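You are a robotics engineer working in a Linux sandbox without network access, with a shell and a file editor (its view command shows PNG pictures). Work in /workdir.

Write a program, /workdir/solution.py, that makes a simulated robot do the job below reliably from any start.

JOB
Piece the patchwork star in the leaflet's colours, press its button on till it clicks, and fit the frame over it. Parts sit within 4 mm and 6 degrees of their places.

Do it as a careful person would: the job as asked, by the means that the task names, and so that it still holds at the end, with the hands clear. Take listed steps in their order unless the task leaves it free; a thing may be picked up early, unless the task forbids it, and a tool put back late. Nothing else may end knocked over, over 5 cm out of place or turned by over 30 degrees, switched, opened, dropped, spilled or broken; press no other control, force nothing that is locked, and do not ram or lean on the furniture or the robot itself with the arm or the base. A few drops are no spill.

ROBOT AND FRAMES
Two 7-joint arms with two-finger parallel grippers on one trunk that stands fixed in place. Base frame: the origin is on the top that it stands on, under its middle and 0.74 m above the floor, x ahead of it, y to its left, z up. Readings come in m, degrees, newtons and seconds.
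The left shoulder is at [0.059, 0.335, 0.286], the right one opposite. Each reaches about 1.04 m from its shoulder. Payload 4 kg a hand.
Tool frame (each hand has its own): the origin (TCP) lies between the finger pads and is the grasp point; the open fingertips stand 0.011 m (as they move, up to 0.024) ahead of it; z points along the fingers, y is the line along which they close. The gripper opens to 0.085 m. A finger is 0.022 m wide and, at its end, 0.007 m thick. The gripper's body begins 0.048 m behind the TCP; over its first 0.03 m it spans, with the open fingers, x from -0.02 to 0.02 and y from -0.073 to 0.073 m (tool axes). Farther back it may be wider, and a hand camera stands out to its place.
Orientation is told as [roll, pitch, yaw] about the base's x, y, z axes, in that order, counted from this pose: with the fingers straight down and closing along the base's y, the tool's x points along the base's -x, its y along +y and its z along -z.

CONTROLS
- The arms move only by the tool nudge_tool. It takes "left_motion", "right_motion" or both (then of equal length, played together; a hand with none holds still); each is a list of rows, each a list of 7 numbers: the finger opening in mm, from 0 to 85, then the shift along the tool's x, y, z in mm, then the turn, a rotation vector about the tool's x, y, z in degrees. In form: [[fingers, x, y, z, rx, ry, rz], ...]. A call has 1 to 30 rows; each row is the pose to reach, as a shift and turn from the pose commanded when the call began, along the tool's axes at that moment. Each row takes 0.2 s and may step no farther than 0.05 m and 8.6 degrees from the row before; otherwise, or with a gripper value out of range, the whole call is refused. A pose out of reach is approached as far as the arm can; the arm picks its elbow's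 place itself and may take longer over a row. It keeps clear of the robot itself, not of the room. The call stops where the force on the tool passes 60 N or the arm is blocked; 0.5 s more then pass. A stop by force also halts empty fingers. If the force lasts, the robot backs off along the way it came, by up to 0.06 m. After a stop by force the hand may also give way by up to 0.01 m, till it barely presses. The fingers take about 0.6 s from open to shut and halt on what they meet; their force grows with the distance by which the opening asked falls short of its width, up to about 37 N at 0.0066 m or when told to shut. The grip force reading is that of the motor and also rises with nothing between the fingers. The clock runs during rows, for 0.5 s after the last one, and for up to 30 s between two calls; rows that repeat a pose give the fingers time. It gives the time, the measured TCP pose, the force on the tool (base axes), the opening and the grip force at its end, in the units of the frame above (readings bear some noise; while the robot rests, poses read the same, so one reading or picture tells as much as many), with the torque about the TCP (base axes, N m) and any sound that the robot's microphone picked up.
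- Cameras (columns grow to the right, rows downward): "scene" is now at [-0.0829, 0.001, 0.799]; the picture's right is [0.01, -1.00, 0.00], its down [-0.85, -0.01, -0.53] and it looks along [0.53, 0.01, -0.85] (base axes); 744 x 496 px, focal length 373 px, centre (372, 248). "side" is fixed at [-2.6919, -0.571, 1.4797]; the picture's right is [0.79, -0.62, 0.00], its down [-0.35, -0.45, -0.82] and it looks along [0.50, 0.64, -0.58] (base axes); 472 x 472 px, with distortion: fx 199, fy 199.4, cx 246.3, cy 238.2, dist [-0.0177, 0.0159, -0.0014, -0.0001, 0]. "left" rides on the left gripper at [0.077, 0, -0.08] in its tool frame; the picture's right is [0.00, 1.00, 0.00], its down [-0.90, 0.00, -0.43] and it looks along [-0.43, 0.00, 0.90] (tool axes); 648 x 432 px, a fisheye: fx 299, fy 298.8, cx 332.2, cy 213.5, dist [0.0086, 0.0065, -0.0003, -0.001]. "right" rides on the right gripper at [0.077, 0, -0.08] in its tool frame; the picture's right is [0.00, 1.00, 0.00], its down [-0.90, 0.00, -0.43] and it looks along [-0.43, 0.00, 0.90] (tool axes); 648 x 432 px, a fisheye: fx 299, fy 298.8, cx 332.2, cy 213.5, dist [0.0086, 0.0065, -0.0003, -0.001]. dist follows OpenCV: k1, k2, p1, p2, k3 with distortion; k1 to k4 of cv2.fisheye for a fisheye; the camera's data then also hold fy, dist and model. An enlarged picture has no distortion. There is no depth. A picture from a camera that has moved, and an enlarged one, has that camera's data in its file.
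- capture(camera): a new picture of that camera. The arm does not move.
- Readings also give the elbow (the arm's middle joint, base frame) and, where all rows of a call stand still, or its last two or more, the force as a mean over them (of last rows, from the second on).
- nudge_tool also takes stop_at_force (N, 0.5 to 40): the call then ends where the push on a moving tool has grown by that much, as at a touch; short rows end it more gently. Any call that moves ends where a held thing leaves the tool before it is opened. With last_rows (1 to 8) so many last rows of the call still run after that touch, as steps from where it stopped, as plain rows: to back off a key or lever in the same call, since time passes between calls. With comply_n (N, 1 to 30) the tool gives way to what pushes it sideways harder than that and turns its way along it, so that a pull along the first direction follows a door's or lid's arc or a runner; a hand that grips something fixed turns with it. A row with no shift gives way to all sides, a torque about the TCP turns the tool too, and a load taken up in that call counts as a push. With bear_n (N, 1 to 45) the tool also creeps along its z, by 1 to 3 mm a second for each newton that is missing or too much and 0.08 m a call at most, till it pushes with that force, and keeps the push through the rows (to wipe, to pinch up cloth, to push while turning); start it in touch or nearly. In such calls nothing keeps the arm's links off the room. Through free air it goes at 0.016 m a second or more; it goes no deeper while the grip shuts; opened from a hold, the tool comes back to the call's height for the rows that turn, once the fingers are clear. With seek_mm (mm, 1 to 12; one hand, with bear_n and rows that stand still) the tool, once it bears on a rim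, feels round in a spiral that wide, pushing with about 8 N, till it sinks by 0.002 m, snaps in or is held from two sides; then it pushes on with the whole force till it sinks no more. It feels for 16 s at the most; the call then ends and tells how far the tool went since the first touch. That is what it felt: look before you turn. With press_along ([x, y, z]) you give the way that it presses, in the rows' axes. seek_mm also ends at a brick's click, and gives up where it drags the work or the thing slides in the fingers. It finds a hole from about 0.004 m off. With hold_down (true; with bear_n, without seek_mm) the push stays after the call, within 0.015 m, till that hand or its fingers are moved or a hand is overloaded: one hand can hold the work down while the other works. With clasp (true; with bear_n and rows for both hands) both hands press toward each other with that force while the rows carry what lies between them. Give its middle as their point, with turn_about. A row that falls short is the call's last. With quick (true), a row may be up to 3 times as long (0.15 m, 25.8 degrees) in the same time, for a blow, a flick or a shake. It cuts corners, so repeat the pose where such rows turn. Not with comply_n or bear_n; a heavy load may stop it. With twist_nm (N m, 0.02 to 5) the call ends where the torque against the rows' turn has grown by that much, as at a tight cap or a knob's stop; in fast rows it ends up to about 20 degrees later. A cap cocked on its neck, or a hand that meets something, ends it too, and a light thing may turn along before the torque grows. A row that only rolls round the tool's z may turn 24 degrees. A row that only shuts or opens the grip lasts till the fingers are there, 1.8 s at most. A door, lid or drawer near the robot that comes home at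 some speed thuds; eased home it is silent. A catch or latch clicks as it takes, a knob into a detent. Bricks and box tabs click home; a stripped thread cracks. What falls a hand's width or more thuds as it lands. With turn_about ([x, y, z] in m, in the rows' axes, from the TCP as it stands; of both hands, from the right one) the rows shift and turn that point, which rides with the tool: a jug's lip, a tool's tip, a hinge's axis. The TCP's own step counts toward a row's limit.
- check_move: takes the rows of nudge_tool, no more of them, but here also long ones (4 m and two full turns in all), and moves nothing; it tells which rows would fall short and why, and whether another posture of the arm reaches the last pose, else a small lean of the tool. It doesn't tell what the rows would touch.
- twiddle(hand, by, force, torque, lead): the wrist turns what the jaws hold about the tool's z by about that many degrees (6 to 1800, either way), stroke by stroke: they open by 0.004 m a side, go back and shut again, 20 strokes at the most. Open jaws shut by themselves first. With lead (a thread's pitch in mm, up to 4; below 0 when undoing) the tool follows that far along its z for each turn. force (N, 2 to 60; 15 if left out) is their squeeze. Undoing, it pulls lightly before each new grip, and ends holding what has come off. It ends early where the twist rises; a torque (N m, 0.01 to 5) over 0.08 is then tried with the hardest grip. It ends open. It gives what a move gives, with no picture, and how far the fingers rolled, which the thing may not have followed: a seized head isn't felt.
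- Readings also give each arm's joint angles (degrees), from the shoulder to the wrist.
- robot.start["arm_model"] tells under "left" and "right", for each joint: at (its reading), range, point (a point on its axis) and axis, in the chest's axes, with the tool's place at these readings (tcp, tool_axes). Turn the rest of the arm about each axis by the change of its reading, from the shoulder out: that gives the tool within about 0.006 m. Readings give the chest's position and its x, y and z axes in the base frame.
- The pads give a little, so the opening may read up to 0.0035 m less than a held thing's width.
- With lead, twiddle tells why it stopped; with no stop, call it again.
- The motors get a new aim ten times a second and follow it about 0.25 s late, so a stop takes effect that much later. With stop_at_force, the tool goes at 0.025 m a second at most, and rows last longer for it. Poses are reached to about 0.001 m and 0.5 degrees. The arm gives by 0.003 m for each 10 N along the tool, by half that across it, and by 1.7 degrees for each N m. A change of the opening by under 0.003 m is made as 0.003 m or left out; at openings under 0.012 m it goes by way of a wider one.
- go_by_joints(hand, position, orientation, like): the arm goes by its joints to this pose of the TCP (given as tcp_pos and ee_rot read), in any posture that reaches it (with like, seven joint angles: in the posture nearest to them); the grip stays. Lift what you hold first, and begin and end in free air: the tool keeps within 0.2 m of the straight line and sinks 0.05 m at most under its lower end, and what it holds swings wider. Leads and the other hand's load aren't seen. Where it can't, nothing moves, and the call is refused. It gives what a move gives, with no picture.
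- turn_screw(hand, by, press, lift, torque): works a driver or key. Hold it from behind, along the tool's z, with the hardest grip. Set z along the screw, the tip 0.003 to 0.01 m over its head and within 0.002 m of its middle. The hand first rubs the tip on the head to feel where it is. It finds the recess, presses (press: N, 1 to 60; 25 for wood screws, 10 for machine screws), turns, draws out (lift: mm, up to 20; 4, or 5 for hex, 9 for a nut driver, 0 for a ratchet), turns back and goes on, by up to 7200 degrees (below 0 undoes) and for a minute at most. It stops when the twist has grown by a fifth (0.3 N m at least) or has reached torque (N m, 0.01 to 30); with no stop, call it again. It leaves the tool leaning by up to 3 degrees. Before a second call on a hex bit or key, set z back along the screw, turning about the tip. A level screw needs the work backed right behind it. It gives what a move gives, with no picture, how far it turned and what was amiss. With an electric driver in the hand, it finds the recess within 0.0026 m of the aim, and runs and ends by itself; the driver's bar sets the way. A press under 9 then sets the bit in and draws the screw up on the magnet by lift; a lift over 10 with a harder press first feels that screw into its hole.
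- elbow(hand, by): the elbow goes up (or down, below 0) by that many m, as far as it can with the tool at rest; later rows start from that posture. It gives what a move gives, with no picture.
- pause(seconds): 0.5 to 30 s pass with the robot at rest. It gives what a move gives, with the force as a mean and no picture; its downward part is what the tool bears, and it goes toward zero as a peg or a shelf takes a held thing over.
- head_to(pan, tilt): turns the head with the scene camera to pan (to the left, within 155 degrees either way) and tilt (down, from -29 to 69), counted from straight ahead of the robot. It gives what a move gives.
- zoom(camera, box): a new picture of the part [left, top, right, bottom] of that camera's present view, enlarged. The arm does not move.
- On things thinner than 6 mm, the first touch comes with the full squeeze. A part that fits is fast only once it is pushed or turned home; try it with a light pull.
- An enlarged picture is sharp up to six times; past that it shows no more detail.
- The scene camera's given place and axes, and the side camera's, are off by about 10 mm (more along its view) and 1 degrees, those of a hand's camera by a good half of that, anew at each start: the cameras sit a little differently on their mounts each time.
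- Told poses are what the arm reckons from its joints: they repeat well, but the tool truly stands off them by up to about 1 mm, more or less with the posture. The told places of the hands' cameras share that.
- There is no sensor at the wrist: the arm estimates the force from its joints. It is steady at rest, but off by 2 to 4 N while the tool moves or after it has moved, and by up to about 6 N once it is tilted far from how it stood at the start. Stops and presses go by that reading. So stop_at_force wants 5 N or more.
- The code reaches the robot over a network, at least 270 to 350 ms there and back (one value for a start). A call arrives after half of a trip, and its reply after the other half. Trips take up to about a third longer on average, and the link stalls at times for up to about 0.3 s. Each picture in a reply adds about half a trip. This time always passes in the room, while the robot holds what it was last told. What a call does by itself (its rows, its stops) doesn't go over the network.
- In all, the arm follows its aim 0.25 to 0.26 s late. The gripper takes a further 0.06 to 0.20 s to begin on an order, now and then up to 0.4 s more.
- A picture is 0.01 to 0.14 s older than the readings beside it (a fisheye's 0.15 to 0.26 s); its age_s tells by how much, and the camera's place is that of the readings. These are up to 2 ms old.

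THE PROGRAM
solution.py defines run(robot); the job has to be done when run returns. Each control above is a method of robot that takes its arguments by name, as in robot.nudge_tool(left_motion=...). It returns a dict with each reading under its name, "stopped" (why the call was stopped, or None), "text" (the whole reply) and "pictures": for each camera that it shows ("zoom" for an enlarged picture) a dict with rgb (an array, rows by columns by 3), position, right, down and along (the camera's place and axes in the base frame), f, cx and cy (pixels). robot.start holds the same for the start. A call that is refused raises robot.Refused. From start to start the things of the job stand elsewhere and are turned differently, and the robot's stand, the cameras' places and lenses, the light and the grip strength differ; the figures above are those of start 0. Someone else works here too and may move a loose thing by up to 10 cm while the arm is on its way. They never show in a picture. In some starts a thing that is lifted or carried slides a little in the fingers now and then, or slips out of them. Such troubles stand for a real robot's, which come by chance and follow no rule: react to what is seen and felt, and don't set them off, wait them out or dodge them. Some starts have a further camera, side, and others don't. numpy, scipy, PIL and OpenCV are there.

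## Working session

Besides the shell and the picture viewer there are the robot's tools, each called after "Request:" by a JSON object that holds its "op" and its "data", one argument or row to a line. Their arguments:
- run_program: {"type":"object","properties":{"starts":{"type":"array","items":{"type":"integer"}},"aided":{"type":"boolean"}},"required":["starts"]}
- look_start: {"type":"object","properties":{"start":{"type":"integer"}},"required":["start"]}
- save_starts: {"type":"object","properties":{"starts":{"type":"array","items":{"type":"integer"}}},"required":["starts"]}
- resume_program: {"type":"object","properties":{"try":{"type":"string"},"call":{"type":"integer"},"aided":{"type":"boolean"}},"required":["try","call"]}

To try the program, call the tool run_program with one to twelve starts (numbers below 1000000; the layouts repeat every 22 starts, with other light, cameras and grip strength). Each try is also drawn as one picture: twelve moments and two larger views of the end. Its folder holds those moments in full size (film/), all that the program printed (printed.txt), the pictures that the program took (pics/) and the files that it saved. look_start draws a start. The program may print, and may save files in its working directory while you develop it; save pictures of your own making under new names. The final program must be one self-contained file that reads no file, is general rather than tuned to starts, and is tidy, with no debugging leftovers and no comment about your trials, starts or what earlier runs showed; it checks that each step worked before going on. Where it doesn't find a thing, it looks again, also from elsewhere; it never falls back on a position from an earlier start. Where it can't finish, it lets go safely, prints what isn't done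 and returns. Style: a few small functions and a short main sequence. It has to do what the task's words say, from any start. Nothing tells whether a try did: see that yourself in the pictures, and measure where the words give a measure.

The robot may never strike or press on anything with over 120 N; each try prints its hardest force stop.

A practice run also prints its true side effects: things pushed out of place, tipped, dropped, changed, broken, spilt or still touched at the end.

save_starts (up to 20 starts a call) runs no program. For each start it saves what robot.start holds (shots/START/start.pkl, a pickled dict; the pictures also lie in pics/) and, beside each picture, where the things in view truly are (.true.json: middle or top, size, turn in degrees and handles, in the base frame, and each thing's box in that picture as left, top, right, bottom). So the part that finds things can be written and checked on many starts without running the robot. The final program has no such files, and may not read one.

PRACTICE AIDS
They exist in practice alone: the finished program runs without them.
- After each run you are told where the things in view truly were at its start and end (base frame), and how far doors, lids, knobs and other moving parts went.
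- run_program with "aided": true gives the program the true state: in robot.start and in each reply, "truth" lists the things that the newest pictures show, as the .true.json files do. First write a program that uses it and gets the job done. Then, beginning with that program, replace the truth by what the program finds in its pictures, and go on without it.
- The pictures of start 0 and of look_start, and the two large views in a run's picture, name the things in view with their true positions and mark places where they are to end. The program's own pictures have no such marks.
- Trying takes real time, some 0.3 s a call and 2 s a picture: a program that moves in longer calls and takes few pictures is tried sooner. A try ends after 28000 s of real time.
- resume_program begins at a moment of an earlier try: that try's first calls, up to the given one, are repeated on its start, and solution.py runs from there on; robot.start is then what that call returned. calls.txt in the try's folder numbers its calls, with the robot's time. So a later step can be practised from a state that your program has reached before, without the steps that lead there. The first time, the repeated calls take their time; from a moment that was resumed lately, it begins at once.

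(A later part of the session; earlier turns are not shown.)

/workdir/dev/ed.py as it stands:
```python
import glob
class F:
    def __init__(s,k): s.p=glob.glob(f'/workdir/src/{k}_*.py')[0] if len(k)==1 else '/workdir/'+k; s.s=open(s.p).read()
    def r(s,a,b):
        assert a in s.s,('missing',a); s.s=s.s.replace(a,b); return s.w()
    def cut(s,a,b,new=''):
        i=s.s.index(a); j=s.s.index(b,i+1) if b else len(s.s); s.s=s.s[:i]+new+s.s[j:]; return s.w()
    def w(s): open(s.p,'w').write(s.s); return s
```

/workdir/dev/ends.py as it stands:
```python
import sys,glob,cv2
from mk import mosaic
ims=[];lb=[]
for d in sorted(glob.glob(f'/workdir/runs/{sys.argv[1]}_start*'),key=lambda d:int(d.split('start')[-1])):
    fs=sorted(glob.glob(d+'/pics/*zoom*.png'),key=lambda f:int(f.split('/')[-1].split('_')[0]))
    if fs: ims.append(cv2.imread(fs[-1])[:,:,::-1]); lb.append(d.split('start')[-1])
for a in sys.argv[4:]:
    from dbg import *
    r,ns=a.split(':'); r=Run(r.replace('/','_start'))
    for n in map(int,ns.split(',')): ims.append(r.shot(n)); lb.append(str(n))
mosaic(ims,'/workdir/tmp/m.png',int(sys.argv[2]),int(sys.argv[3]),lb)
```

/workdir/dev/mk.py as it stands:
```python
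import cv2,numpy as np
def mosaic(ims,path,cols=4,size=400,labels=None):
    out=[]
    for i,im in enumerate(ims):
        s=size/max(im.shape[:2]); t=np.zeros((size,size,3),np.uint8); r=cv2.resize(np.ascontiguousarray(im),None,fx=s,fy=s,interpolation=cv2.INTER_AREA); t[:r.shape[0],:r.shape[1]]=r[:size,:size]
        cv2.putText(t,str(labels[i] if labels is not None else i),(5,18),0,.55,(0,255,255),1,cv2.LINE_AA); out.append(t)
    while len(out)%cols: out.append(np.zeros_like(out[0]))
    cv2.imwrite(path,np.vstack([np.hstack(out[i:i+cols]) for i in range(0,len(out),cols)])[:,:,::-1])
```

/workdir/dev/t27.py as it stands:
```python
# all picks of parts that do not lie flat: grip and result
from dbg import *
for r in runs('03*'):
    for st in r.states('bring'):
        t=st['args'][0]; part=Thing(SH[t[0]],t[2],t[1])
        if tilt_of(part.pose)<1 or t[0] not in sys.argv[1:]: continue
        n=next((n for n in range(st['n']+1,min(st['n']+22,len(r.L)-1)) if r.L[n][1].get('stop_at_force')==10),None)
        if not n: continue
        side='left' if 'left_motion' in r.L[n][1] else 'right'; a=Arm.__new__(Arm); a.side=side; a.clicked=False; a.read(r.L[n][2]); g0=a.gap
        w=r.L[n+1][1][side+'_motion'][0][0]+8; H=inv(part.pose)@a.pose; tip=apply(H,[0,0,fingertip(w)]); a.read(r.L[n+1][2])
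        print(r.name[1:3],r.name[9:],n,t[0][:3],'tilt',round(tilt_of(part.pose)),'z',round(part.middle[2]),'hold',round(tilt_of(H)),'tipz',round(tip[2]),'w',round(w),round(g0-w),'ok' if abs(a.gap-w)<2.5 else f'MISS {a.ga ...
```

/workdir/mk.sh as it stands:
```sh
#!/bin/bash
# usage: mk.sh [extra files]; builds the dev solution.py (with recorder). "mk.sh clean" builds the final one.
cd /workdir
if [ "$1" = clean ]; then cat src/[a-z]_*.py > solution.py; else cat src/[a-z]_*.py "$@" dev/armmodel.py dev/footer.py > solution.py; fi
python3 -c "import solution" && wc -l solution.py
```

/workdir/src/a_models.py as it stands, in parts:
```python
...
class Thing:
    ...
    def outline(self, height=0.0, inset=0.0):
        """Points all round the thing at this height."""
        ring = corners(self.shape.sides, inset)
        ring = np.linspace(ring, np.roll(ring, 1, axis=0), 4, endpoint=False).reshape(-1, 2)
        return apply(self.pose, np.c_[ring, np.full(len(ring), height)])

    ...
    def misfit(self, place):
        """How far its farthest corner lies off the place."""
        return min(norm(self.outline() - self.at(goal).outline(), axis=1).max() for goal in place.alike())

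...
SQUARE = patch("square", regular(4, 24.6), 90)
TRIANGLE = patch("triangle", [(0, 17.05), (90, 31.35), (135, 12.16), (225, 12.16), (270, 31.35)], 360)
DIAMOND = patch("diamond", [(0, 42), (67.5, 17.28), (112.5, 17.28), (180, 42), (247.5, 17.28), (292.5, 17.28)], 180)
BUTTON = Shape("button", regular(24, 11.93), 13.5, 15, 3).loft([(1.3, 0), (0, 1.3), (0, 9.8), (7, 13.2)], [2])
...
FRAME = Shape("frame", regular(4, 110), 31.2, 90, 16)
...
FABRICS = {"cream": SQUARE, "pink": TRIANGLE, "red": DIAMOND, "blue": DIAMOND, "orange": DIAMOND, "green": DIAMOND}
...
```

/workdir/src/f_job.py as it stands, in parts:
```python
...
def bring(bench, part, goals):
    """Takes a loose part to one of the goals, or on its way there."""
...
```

```bash
cd /workdir; cat src/a_models.py
```

```text
"""Pieces the patchwork star, presses its button on and fits the frame.

Lengths are in mm, angles in degrees, poses are 4 x 4 matrices in the base frame. Each part is found by its colour
and outline, and then measured by fitting the edges of its model to a picture from the hand that works on it.
"""
from contextlib import suppress
from dataclasses import dataclass
from functools import cached_property
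from itertools import product

import cv2
import numpy as np
from numpy.linalg import inv, norm
from scipy.ndimage import gaussian_filter
from scipy.spatial import ConvexHull
from scipy.spatial.transform import Rotation
from scipy.stats.qmc import Halton


# ---------------------------------------------------------------- geometry

def pose(x=0.0, y=0.0, z=0.0, rx=0.0, ry=0.0, rz=0.0):
    """The pose with this shift and this rotation vector."""
    return pose_of([x, y, z], Rotation.from_rotvec([rx, ry, rz], degrees=True).as_matrix())


def pose_of(position, axes):
    matrix = np.eye(4)
    matrix[:3, :3], matrix[:3, 3] = axes, position
    return matrix


def apply(matrix, points):
    return np.asarray(points, float) @ matrix[:3, :3].T + matrix[:3, 3]


def turn_of(matrix):
    return Rotation.from_matrix(matrix[:3, :3]).as_rotvec(degrees=True)


def tilt_of(matrix):
    return np.degrees(np.arccos(np.clip(matrix[2, 2], -1, 1)))


def heading(vector):
    return np.degrees(np.arctan2(vector[1], vector[0]))


def direction(angle):
    return np.array([np.cos(np.radians(angle)), np.sin(np.radians(angle))])


def raised(matrix, height):
    return pose(z=height) @ matrix


def higher(first, second):
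    return first if first[2, 3] > second[2, 3] else second


def apart(first, second):
    """The level distance between two poses."""
    return norm(first[:2, 3] - second[:2, 3])


def corners(sides, inset=0.0):
    """The corners of a convex outline whose sides are given as (direction of the normal, distance)."""
    normals = np.array([direction(angle) for angle, _ in sides])
    offsets = np.array([distance - inset for _, distance in sides])
    return np.array([np.linalg.solve(normals[[i - 1, i]], offsets[[i - 1, i]]) for i in range(len(sides))])


def regular(count, distance):
    return [(360 * i / count, distance) for i in range(count)]


# ---------------------------------------------------------------- models

class Shape:
    """A rigid model: short edges to look for in pictures, and convex solids for sight lines and clearance."""

    def __init__(self, name, sides=(), height=0.0, symmetry=360, stride=10.0, hem=-np.inf):
        self.name, self.sides, self.height, self.symmetry, self.stride = name, sides, height, symmetry, stride
        self.hem = hem  # below this height it is bare wood
        self.radius = norm(corners(sides), axis=1).max() if sides else 0.0
        self.ends, self.faces, self.creases, self.solids = [], [], [], []

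    def add_edge(self, start, end, faces, crease=False):
        """An edge shows where it is the outline; a crease also where both of its faces are in view."""
        count = int(round(norm(np.subtract(end, start)) / self.stride + 0.25))
        cuts = np.linspace(start, end, count + 1)
        self.ends += list(zip(cuts, cuts[1:]))
        self.faces += [faces] * count
        self.creases += [crease] * count

    def add_solid(self, points):
        self.solids.append(np.unique(ConvexHull(points).equations.round(5), axis=0))

    def loft(self, profile, creases=(), sides=None, hollow=False):
        """Adds a body, or a ring of bars, with this profile of (inset, height) all round the outline."""
        sides = sides or self.sides
        rings = np.array([np.c_[corners(sides, inset), np.full(len(sides), z)] for inset, z in profile])
        steps = np.diff(profile + profile[:1], axis=0)
        steps = [steps[-1], *steps] if hollow else [(-1, 0), *steps[:-1], (1, 0)]
        for i, (angle, _) in enumerate(sides):
            following = (i + 1) % len(sides)
            normals = [[*direction(angle) * up, inward] for inward, up in steps]
            for k, ring in enumerate(rings):
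                self.add_edge(ring[i], ring[following], normals[k:k + 2], k in creases)
            if hollow:
                self.add_solid(rings[:, [i, following]].reshape(-1, 3))
            else:
                self.add_edge(rings[1, i], rings[-2, i], [[*direction(a), 0] for a in (sides[i - 1][0], angle)])
        if not hollow:
            self.add_solid(rings.reshape(-1, 3))
        return self

    def join(self, things):
        for thing in things:
            self.ends += list(apply(thing.pose, thing.shape.ends))
            self.faces += list(thing.shape.faces @ thing.pose[:3, :3].T)
            self.creases += thing.shape.creases
            self.solids += [solid @ inv(thing.pose) for solid in thing.shape.solids]
        return self

    def distance(self, points):
        """How far each point lies outside."""
        return np.min([(points @ solid[:, :3].T + solid[:, 3]).max(1) for solid in self.solids], axis=0)

    @cached_property
    def skin(self):
        """Points spread over the surface, and their normals."""
        box = np.array([2 * self.radius, 2 * self.radius, self.height]) + 2
        points = (Halton(3, scramble=False).random(30000) - 0.5) * box + [0, 0, self.height / 2]
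        points = points[np.abs(self.distance(points)) < 1][:400]
        normals = np.array([self.distance(points + step) - self.distance(points) for step in np.eye(3) / 1e3]).T * 1e3
        return points - normals * self.distance(points)[:, None], normals


@dataclass(eq=False)
class Thing:
    shape: Shape
    pose: np.ndarray
    colour: str = ""

    def __str__(self):
        return f"{self.colour} {self.shape.name}"

    def at(self, where):
        return Thing(self.shape, where, self.colour)

    def flipped(self):
        return self.at(self.pose @ pose(z=self.shape.height, rx=180))

    @property
    def middle(self):
        return apply(self.pose, [0, 0, self.shape.height / 2])

    def outline(self, height=0.0, inset=0.0):
        """Points all round the thing at this height."""
        ring = corners(self.shape.sides, inset)
        ring = np.linspace(ring, np.roll(ring, 1, axis=0), 4, endpoint=False).reshape(-1, 2)
        return apply(self.pose, np.c_[ring, np.full(len(ring), height)])

    def surface(self):
        return apply(self.pose, self.shape.skin[0])

    def distance(self, points):
        return self.shape.distance(apply(inv(self.pose), points))

    def colours(self, points):
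        """The name of its colour at each of these points."""
        _, y, z = apply(inv(self.pose), points).T
        return np.select([z < self.shape.hem, (y < -104) & (self.shape is TRAY)], ["bare", "plate"], self.colour)

    def alike(self):
        """The poses in which the thing would look the same."""
        return [self.pose @ pose(rz=turn) for turn in range(0, 360, max(self.shape.symmetry, 45))]

    def misfit(self, place):
        """How far its farthest corner lies off the place."""
        return min(norm(self.outline() - self.at(goal).outline(), axis=1).max() for goal in place.alike())

    def meets(self, eye, points, margin=0.0):
        """At what share of its way to each point a line from the eye meets the thing, grown by the margin."""
        points, eye = apply(inv(self.pose), points), apply(inv(self.pose), eye)
        share = np.full(len(points), np.inf)
        for solid in self.shape.solids:
            rate = (points - eye) @ solid[:, :3].T + 1e-9
            crossing = (margin - solid[:, 3] - solid[:, :3] @ eye) / rate
            enters, leaves = np.where(rate < 0, crossing, 0).max(1), np.where(rate > 0, crossing, np.inf).min(1)
            share = np.where(enters < np.minimum(leaves, share), enters, share)
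        return share


def patch(name, sides, symmetry):
    return Shape(name, sides, 20, symmetry, hem=12.5).loft([(1.5, 0), (0, 2.8), (0, 12.5), (0.05, 18), (1.8, 20)], [2])


SQUARE = patch("square", regular(4, 24.6), 90)
TRIANGLE = patch("triangle", [(0, 17.05), (90, 31.35), (135, 12.16), (225, 12.16), (270, 31.35)], 360)
DIAMOND = patch("diamond", [(0, 42), (67.5, 17.28), (112.5, 17.28), (180, 42), (247.5, 17.28), (292.5, 17.28)], 180)
BUTTON = Shape("button", regular(24, 11.93), 13.5, 15, 3).loft([(1.3, 0), (0, 1.3), (0, 9.8), (7, 13.2)], [2])
for bore in zip(corners(regular(6, 3)), np.roll(corners(regular(6, 3)), 1, axis=0)):
    BUTTON.add_edge(*np.c_[bore, [0, 0]], [[0, 0, -1]] * 2, crease=True)
FRAME = Shape("frame", regular(4, 110), 31.2, 90, 16)
FRAME.loft([(0, 0), (0, 20.2), (14.3, 20.2), (14.3, 0)], hollow=True)
FRAME.loft([(0, 20.2), (0, 28.2), (3, 31.2), (26.15, 31.2), (27.65, 29.2), (27.65, 20.2)], [1, 2, 3, 4], hollow=True)
TRAY = Shape("tray", [(0, 110.85), (90, 110.85), (180, 110.85), (270, 132.8)], 0, 360, 16)
TRAY.loft([(1, -12), (0, -11), (0, -1), (1, 0)])
TRAY.loft([(0, 0), (0, 14.2), (7.7, 14.2), (8.9, 11.7), (8.9, 0)], [1, 2, 3], regular(4, 94.8), hollow=True)
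TRAY.loft([(0, 0), (0, 1), (0, 25), (1.2, 27)], sides=regular(12, 2.95))
MAT = Shape("mat", [(0, 436), (90, 176), (180, 436), (270, 176)], 0, 180, 30).loft([(0, -2), (0, -1), (0, 0)])
TRAY_FLOOR = 12.0  # above the mat
PIN_TOP = 27.0  # above the tray's floor
TOLERANCE = 3.5  # how far a corner of a laid patch may lie off its place
FABRICS = {"cream": SQUARE, "pink": TRIANGLE, "red": DIAMOND, "blue": DIAMOND, "orange": DIAMOND, "green": DIAMOND}
PARTS = {**FABRICS, "brass": BUTTON, "brown": FRAME}
# The patches' places in the tray's frame, which has its origin at the foot of the pin and the name plate toward -y.
PLACES = {SQUARE: [pose(rz=turn) @ pose(60.3, 60.3) for turn in range(0, 360, 90)],
          TRIANGLE: [pose(rz=turn) @ pose(67.75) for turn in range(0, 360, 90)],
          DIAMOND: [pose(rz=22.5 + turn) @ pose(46.2) for turn in range(0, 360, 45)]}


def fingertip(gap):
    """How far the fingertips stand ahead of the TCP: their links swing them forward as they close."""
    return np.sqrt(57.5 ** 2 - (gap / 2 - 5.5) ** 2) - 33.12


def fingers(gap):
    """The two fingers in the tool frame, with the edges of their pads that the hand's camera sees."""
    shape, tip = Shape("fingers", stride=6), fingertip(gap)
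    root = tip - 37.5
    for side in (1, -1):
        face, rubber, back, link = (side * (gap / 2 + depth) for depth in (0, 1.57, 6.6, 30))
        for start, end in [((11, back, root), (11, back, tip - 4)), ((11, rubber, root), (11, rubber, tip - 5)),
                           ((-11, face, root), (-11, face, tip - 6)), ((7, face, tip), (-7, face, tip)),
                           ((11, rubber, root), (11, back, root))]:
            shape.add_edge(start, end, [[1, 0, 0], [-1, 0, 0]])
        shape.add_solid(list(product((-11, 11), (face, back), (root, tip))))
        shape.add_solid([(x, y, z) for x in (-8, 8) for y, z in
                         [(back, tip - 5), (back + 6 * side, tip - 5), (link, root - 25), (back, root - 25)]])
        shape.add_solid([(x, y, z) for x in (-13, 13) for y, z in
                         [(rubber, root), (link, root - 3), (75 * side, -65), (15 * side, -65)]])
    shape.add_solid(list(product((-25, 25), (-60, 60), (-100, -50))))
    return shape


def hand_points(gap):
    """The points of the fingers, the gripper's body and the camera that would touch something first."""
    tip, face = fingertip(gap), gap / 2
    pad = [(x, 0) for x in (-7, -2.5, 2.5, 7)] + list(product((-11, 11), (4, 15, 26, 37)))
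    half = [(x, face + depth, tip - back) for x, back in pad for depth in (0, 6.6)]
    half += [(x, face + depth, tip - back) for x in (-8, -3, 3, 8) for depth, back in np.linspace((12, 6), (30, 38), 7)]
    half += [(x, y, z) for x in (-16, 16) for y, z in np.linspace((face + 30, tip - 42), (64 + gap / 9, -48), 3)]
    half += [(100, 45, -68), (100, 0, -68), (-45, 45, -160)]
    return np.r_[half, np.multiply(half, (1, -1, 1))]
```

```bash
cd /workdir; cat src/d_bench.py; cat t27.py | head -50
```

```text
# ---------------------------------------------------------------- what is where

class Bench:
    """The arms and what is known of the kit. Wanted and laid parts are in the tray's frame, a load in the tool's."""

    def __init__(self, robot):
        self.robot, self.arms, self.palette = robot, [Arm(robot, "left"), Arm(robot, "right")], Palette()
        self.arm = self.tray = self.mat = self.load = None
        self.wanted, self.laid, self.loose = [], [], []
        self.doubts = []  # where a look has come to nothing, or a part has made trouble
        self.random = np.random.default_rng(0)

    @property
    def level(self):
        """The height of the mat."""
        return self.tray.middle[2] - TRAY_FLOOR

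    def other(self, arm):
        return self.arms[arm is self.arms[0]]

    def missing(self):
        return [part for part in self.wanted if part not in self.laid]

    def in_tray(self, part):
        return part.at(self.tray.pose @ part.pose)

    def in_hand(self):
        return self.load.at(self.arm.pose @ self.load.pose)

    def things(self, but=None):
        laid = [self.in_tray(part) for part in self.laid if part is not but]
        return [thing for thing in (self.tray, *laid, *self.loose) if thing is not but]

    def near(self, point, reach, but=None):
        return [thing for thing in self.things(but) if norm(thing.middle - point) < thing.shape.radius + reach]

    def clearance(self, points, but=None):
        middle = np.mean(points, axis=0)
        near = self.near(middle, norm(points - middle, axis=1).max() + 70, but)
        return min((thing.distance(points).min() for thing in near), default=np.inf)

    def doubt(self, point):
        return sum(norm(point[:2] - other[:2]) < 20 for other in self.doubts)

    def viewpoint(self, arm, point, distance, turns=(90, 270)):
        """An easy tool pose from which the camera looks down on the point, and how awkward it is."""
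        options = []
        for turn, slant in product(turns, (0, 12, -12, 24, -24, 36)):
            tool = tool_pose(point, heading(self.tray.pose[:3, 0]) + turn, slant) @ pose(z=-distance) @ inv(SIGHT)
            roll = abs(arm.winding(tool) - arm.wound())
            options.append((tool, max(arm.strain(tool), 0.85) + arm.wariness(tool) + abs(slant) / 200 + roll / 4000))
        return min(options, key=lambda option: option[1])

    def park(self):
        for arm in self.arms:
            arm.park()

    def use(self, arm):
        """Gives the work to this arm; the other one gets out of its way."""
        if arm is not self.arm:
            if self.arm:
                self.arm.park()
            self.arm = arm
            arm.go(self.viewpoint(arm, self.tray.middle, 340, range(0, 360, 45))[0], opening=OPEN)
        if not arm.calibrated:
            calibrate(self)

    def overlook(self, point, distance):
        """Brings a camera over the point and tells its arm: the working one, unless the other reaches much better."""
        self.use(min(self.arms, key=lambda arm: self.viewpoint(arm, point, distance)[1] - 0.15 * (arm is self.arm)))
        self.arm.go(self.viewpoint(self.arm, point, distance)[0], opening=OPEN)
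        return self.arm


def spot_tray(bench):
    """Finds roughly where the tray stands, with the head's camera."""
    for pan, tilt in [(0, 55), (35, 55), (-35, 55), (0, 40)]:
        bench.robot.head_to(pan=pan, tilt=tilt)
        view = View(bench.robot.capture(camera="scene")["pictures"]["scene"])
        for _, tray in spot(view, TRAY, "wooden", (450, 0, 20), 600, 0.35):
            return tray
    raise Trouble("the tray is not to be seen")


def tray_in(bench, view):
    """The tray, from a picture that shows all of it."""
    def merit(trial):
        name_plate = view.sample(view.project(apply(trial[0].pose, [[(x, -122, 0) for x in range(-100, 101, 10)]])))
        return trial[1] - has_colour(name_plate, "mat").mean()

    for _, rough in spot(view, TRAY, "wooden", bench.tray.middle, 280, 0.35):
        guesses = [rough.at(rough.pose @ pose(y=-11, rz=turn) @ pose(y=11)) for turn in range(0, 360, 90)]
        best = max((fit([view], guess, (12, 12, 8, 0, 0, 4)) for guess in guesses), key=merit)
        if merit(best) > 0.42:
            return best[0]
    raise Trouble("the tray is not where it was")


def calibrate(bench):
    """Finds the mount of the working hand's camera, then turns it till opposite views of the tray agree."""
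    arm, sightings = bench.arm, []
    pairs = [[bench.viewpoint(arm, bench.tray.middle, 320, [turn + half]) for half in (0, 180)] for turn in range(0, 180, 15)]
    tools = [tool for tool, _ in min(pairs, key=lambda pair: pair[0][1] + pair[1][1])]
    for tool in tools:
        arm.go(tool, opening=OPEN)
        if arm.find_mount():
            break
    else:
        raise Trouble(f"the {arm.side} camera does not show its fingers")
    for tool in tools:
        arm.go(tool)
        bench.tray = tray_in(bench, arm.look(bench.tray.middle, 190))
        swings = [np.cross(axis, bench.tray.middle - arm.pose[:3, 3]) for axis in arm.pose[:3, :2].T]
        sightings.append((bench.tray.middle, np.radians(swings).T))
    (one, one_rate), (other, other_rate) = sightings
    tilt = np.linalg.solve((one_rate - other_rate)[:2], (other - one)[:2])
    if norm(tilt) > 1.5:
        raise Trouble("the views of the tray do not agree")
    arm.mount, arm.calibrated = pose(0, 0, 0, *tilt) @ arm.mount, True
    bench.tray.pose = pose(*other_rate @ tilt) @ bench.tray.pose


def find_tray(bench):
    """Measures the tray from above. Where it was known, what is laid in it helps, as some of it may be covered."""
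    if not bench.wanted:
        bench.tray = spot_tray(bench)
        return bench.use(min(bench.arms, key=lambda arm: norm(bench.tray.middle - arm.shoulder)))
    view = bench.overlook(bench.tray.middle, 340).look(bench.tray.middle, 250)
    whole = Thing(Shape("whole").join([bench.tray.at(pose()), *bench.laid]), bench.tray.pose)
    whole, support = fit([view], whole, (10, 10, 0, 0, 0, 4))
    bench.tray = bench.tray.at(whole.pose) if support > 0.42 else tray_in(bench, view)


def read_leaflet(bench):
    """The parts at their places in the tray, in the leaflet's order and colours."""
    for turn, lean in product((0, -30, 30, -75, 75, 180), (-22, -10)):
        around = bench.tray.pose @ pose(rz=turn)
        tool = around @ tool_pose([60, 20, 220], 90, lean)
        if bench.arm.strain(tool) < 1:
            bench.arm.go(tool)
            star = star_in_leaflet(bench.arm.look(apply(around, [80, 270, 50]), 200))
            if star:
                return [*(Thing(SQUARE, place, "cream") for place in PLACES[SQUARE]),
                        *(Thing(TRIANGLE, place, "pink") for place in PLACES[TRIANGLE]),
                        *(Thing(DIAMOND, place, colour) for place, colour in zip(PLACES[DIAMOND], star)),
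                        Thing(BUTTON, pose(z=DIAMOND.height), "brass"), Thing(FRAME, pose(), "brown")]
    raise Trouble("the leaflet cannot be read")


def settled(bench, part):
    """The part laid on its lowest face, on what lies beneath its middle."""
    faces = [(0, 0, 1), (0, 0, -1), *((*direction(angle), 0) for angle, _ in part.shape.sides)] @ part.pose[:3, :3].T
    down, sky = faces[faces[:, 2].argmin()], np.r_[part.middle[:2], bench.level + 100]
    turn = np.degrees(np.arcsin(norm(down[:2]))) * direction(heading(down) + 90)
    turned = part.at(pose(*part.middle, *turn) @ pose(*-part.middle) @ part.pose)
    depth = min(100, *(thing.meets(sky, [sky - [0, 0, 1]])[0] for thing in bench.things() if thing not in bench.loose))
    return part.at(raised(turned.pose, sky[2] - depth - turned.surface()[:, 2].min()))


def pose_in(bench, part, views):
    """The part as these views from several sides show it lying about here, turned any way; or None."""
    def merit(trial):
        return trial[1] + 4 * np.mean([seen.scores(trial[0].pose[None]) for seen in evidence])

    known = bench.near(part.middle, part.shape.radius + 100, part)
    evidence = [Evidence(view, [bench.mat, *known], part, bench.palette) for view in views]
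    grid = np.mgrid[-60:61:4, -60:61:4, 6:60:4].reshape(3, -1).T + [*part.middle[:2], bench.level]
    middle = grid[sum(np.sqrt(seen.around(grid)) for seen in evidence).argmax()]
    spread = (4, 4, 4, *[320 / part.shape.radius] * 3)
    guesses, trials = [part.at(guess) for guess in likely_poses(evidence, part.shape, middle)[:12]], []
    for _ in range(3):
        guesses += [settled(bench, guess) for guess in guesses[::2]]
        trials = sorted(trials + [fit(views, guess, spread, known, (1, 0.5, 0.25)) for guess in guesses], key=merit)
        found, support = trials[-1]
        guesses = [part.at(thing.pose @ pose(*scatter * bench.random.normal(0, spread)))
                   for thing in (found, found.flipped()) for scatter in (0, 1)]
    afloat = min(found.surface()[:, 2].min() - bench.level, bench.clearance(found.surface(), part))
    if support < 0.4 or merit(trials[-1]) < max(0.65, support + 0.15) or not -15 < afloat < 5:
        return None
    if abs(found.pose[2, 2]) > 0.8:
        up, down = sorted((found, found.flipped()), key=lambda thing: tilt_of(thing.pose))
        found = down if shows_underside(views, up, known) else up
    for level in bench.level + np.cumsum([0, TRAY_FLOOR, DIAMOND.height]):
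        if np.abs(found.outline()[:, 2] - level).max() < 5.5 and tilt_of(found.pose) < 15:
            return part.at(pose(*found.middle[:2], level, rz=heading(found.pose[:3, 0])))
    return found


def examine(bench, part):
    """Looks from three sides for a part that lies about here. Gives it as it lies, or None."""
    arm, views = bench.overlook(part.middle, 200 + 1.3 * part.shape.radius), []
    for tool in [pose(*arm.aim[:2, :2] @ shift) @ arm.aim for shift in ((30, 90), (30, -90), (-60, 0))]:
        arm.move(tool)
        views.append(arm.look(part.middle, part.shape.radius + 55))
    found = pose_in(bench, part, views)
    if not found:
        bench.doubts.append(part.middle)
    return found


def mat_views(bench, positions):
    """Pictures of the mat from above these positions along it, each with the point that it is aimed at."""
    points = apply(bench.mat.pose, [(along, 0, 0) for along in positions])
    return {bench.overlook(point, 400).look(point, 250): point for point in points}


def hunt(bench, colour, views):
    """Searches for a part that does not lie flat on the mat, where the views show something unexplained."""
    views = [*views, *mat_views(bench, (-145, 145))]
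    part, known = Thing(PARTS[colour], bench.tray.pose, colour), [bench.mat, *bench.things()]
    steps = np.mgrid[-500:501:5, -220:191:5, 20:41:20].reshape(3, -1).T
    grid = apply(bench.mat.pose, steps)
    signs = np.max([Evidence(view, known, part, bench.palette).around(grid) for view in views], axis=0)
    signs[MAT.distance(steps * [1, 1, 0]) > 1] *= 0.2
    for other in bench.loose:
        signs[other.distance(grid * [1, 1, 0] + [0, 0, other.middle[2]]) < 5] *= 0.4
    for point in bench.doubts:
        signs[norm((grid - point)[:, :2], axis=1) < 30] *= 0.6
    for _ in range(3):
        lead = grid[signs.argmax()]
        found = examine(bench, part.at(pose(*lead[:2], bench.tray.middle[2])))
        if found:
            return found
        signs[norm(grid - lead, axis=1) < 50] = 0
    raise Trouble(f"one {part} is not to be seen")


def survey(bench):
    """Looks over the mat for the parts that are not yet laid."""
    bench.mat = bench.mat or Thing(MAT, bench.tray.pose @ pose(0, -35, -TRAY_FLOOR), "mat")
    needed, views, bench.loose = [part.colour for part in bench.missing()], mat_views(bench, (290, 0, -290)), []
    bench.mat = fit(list(views), bench.mat, (40, 40, 0, 0, 0, 3))[0]
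    leads = [lead for view, colour in product(views, set(needed))
             for lead in spot(view, PARTS[colour], colour, views[view], 270, 0.6 if colour == "brown" else 0.8)]
    for _, part in sorted(leads, key=lambda lead: -lead[0]):
        free = bench.mat.distance([part.pose[:3, 3]])[0] < 1 and bench.clearance(part.outline(6, 5)) > 0
        if free and part.colour in needed and not bench.doubt(part.middle):
            needed.remove(part.colour)
            bench.loose.append(part)
    for view in views:
        bench.palette.learn(Scene(view, [bench.mat, *bench.things()], bench.tray.middle))
    for colour in needed:
        bench.loose.append(hunt(bench, colour, views))


def level_fit(bench, view, guesses, others):
    """The best fit, at their height, of these guesses for an upright part; None unless its edges and colour show."""
    spread = (6, 6, 0, 0, 0, 0 if guesses[0].shape is BUTTON else 6)
    trials = sorted((fit([view], guess, spread, others) for guess in guesses), key=lambda trial: -trial[1])
    return next((part for part, support in trials if support > 0.45 and bench.palette.confirms(view, part, others)), None)


def measure(bench, part):
    """Measures a loose part from the hand that hovers over it, or from more sides if it does not lie as expected."""
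    reach = part.shape.radius + 35
    view, others = bench.arm.look(part.middle, reach), bench.near(part.middle, reach + 20, part)
    rough = [guess for _, guess in spot(view, part.shape, part.colour, part.pose[:3, 3], reach, 0.3)[:1]]
    found = level_fit(bench, view, [part, *rough], others)
    if found:
        bench.palette.learn(Scene(view, [bench.mat, found, *others], found.middle))
    found = found or examine(bench, part)
    if not found:
        raise Trouble(f"the {part} is not where it should be")
    part.pose = found.pose


def measure_load(bench):
    """Measures how an upright load sits in the fingers, where it may have slid."""
    arm, part = bench.arm, bench.in_hand()
    view = arm.look(part.middle, part.shape.radius + 15)
    pivot = inv(bench.load.pose) @ pose(z=fingertip(arm.gap) - 4)
    slid, support = fit([view], part, (8, 1.5, 5, 1, 10, 1.5), (), (1, 0.5, 0.3), pivot)
    firm, firm_support = fit([view], part, (4, 1, 0.3, 0, 0, 1), pivot=pivot)
    found = firm if firm_support > support - 0.12 else slid
    if support < 0.45 or not bench.palette.confirms(view, found):
        raise Trouble(f"the {part} sits badly in the fingers")
    bench.load.pose = inv(arm.pose) @ found.pose


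def measure_tray(bench):
    """Measures the tray again from close by, as it is loose."""
    others = [*bench.near(bench.tray.middle, 130, bench.tray), *([bench.in_hand()] if bench.load else [])]
    found, support = fit([bench.arm.look(bench.tray.middle, 150)], bench.tray, (4, 4, 0, 0, 0, 2), others)
    if support < 0.4:
        raise Trouble("the tray has moved")
    bench.tray = foundcat: t27.py: No such file or directory
```

```bash
cd /workdir/dev; python3 - <<'E'
from ed import F
F('e').r("DEPTHS = {BUTTON: (3, 0.5), FRAME: (3.5,)}  # how far the fingertips may pass that middle, where not as on a patch",
"# how far the fingertips may pass that middle\nDEPTHS = {SQUARE: (-2, -5), TRIANGLE: (-2,), DIAMOND: (-2, -5), BUTTON: (3, 0.5), FRAME: (3.5,)}").r("DEPTHS.get(shape, (-2, -5))","DEPTHS[shape]")
F('f').r("""        misfit = part.misfit(there)
        if strays:
            bring(bench, strays[0], [])
        elif misfit > (12 if place.colour in FABRICS else 7):
""","""        misfit, flat = part.misfit(there), np.ptp(np.r_[part.outline(), there.outline()][:, 2]) < 2
        slidable = 22 if flat and nudges < 2 else 12
        if strays:
            bring(bench, strays[0], [])
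        elif misfit > (slidable if place.colour in FABRICS else 7):
""")
E
cd ..; grep -n "DEPTHS\|slidable" src/*.py; ./mk.sh clean; ./py ends.py 032 4 400
```

```text
src/e_plan.py:12:DEPTHS = {SQUARE: (-2, -5), TRIANGLE: (-2,), DIAMOND: (-2, -5), BUTTON: (3, 0.5), FRAME: (3.5,)}
src/e_plan.py:60:    lines = [(line, SIDES[shape][0], DEPTHS[shape]) for line in SIDES[shape][1]]
src/f_job.py:189:        slidable = 22 if flat and nudges < 2 else 12
src/f_job.py:192:        elif misfit > (slidable if place.colour in FABRICS else 7):
1450 solution.py
```

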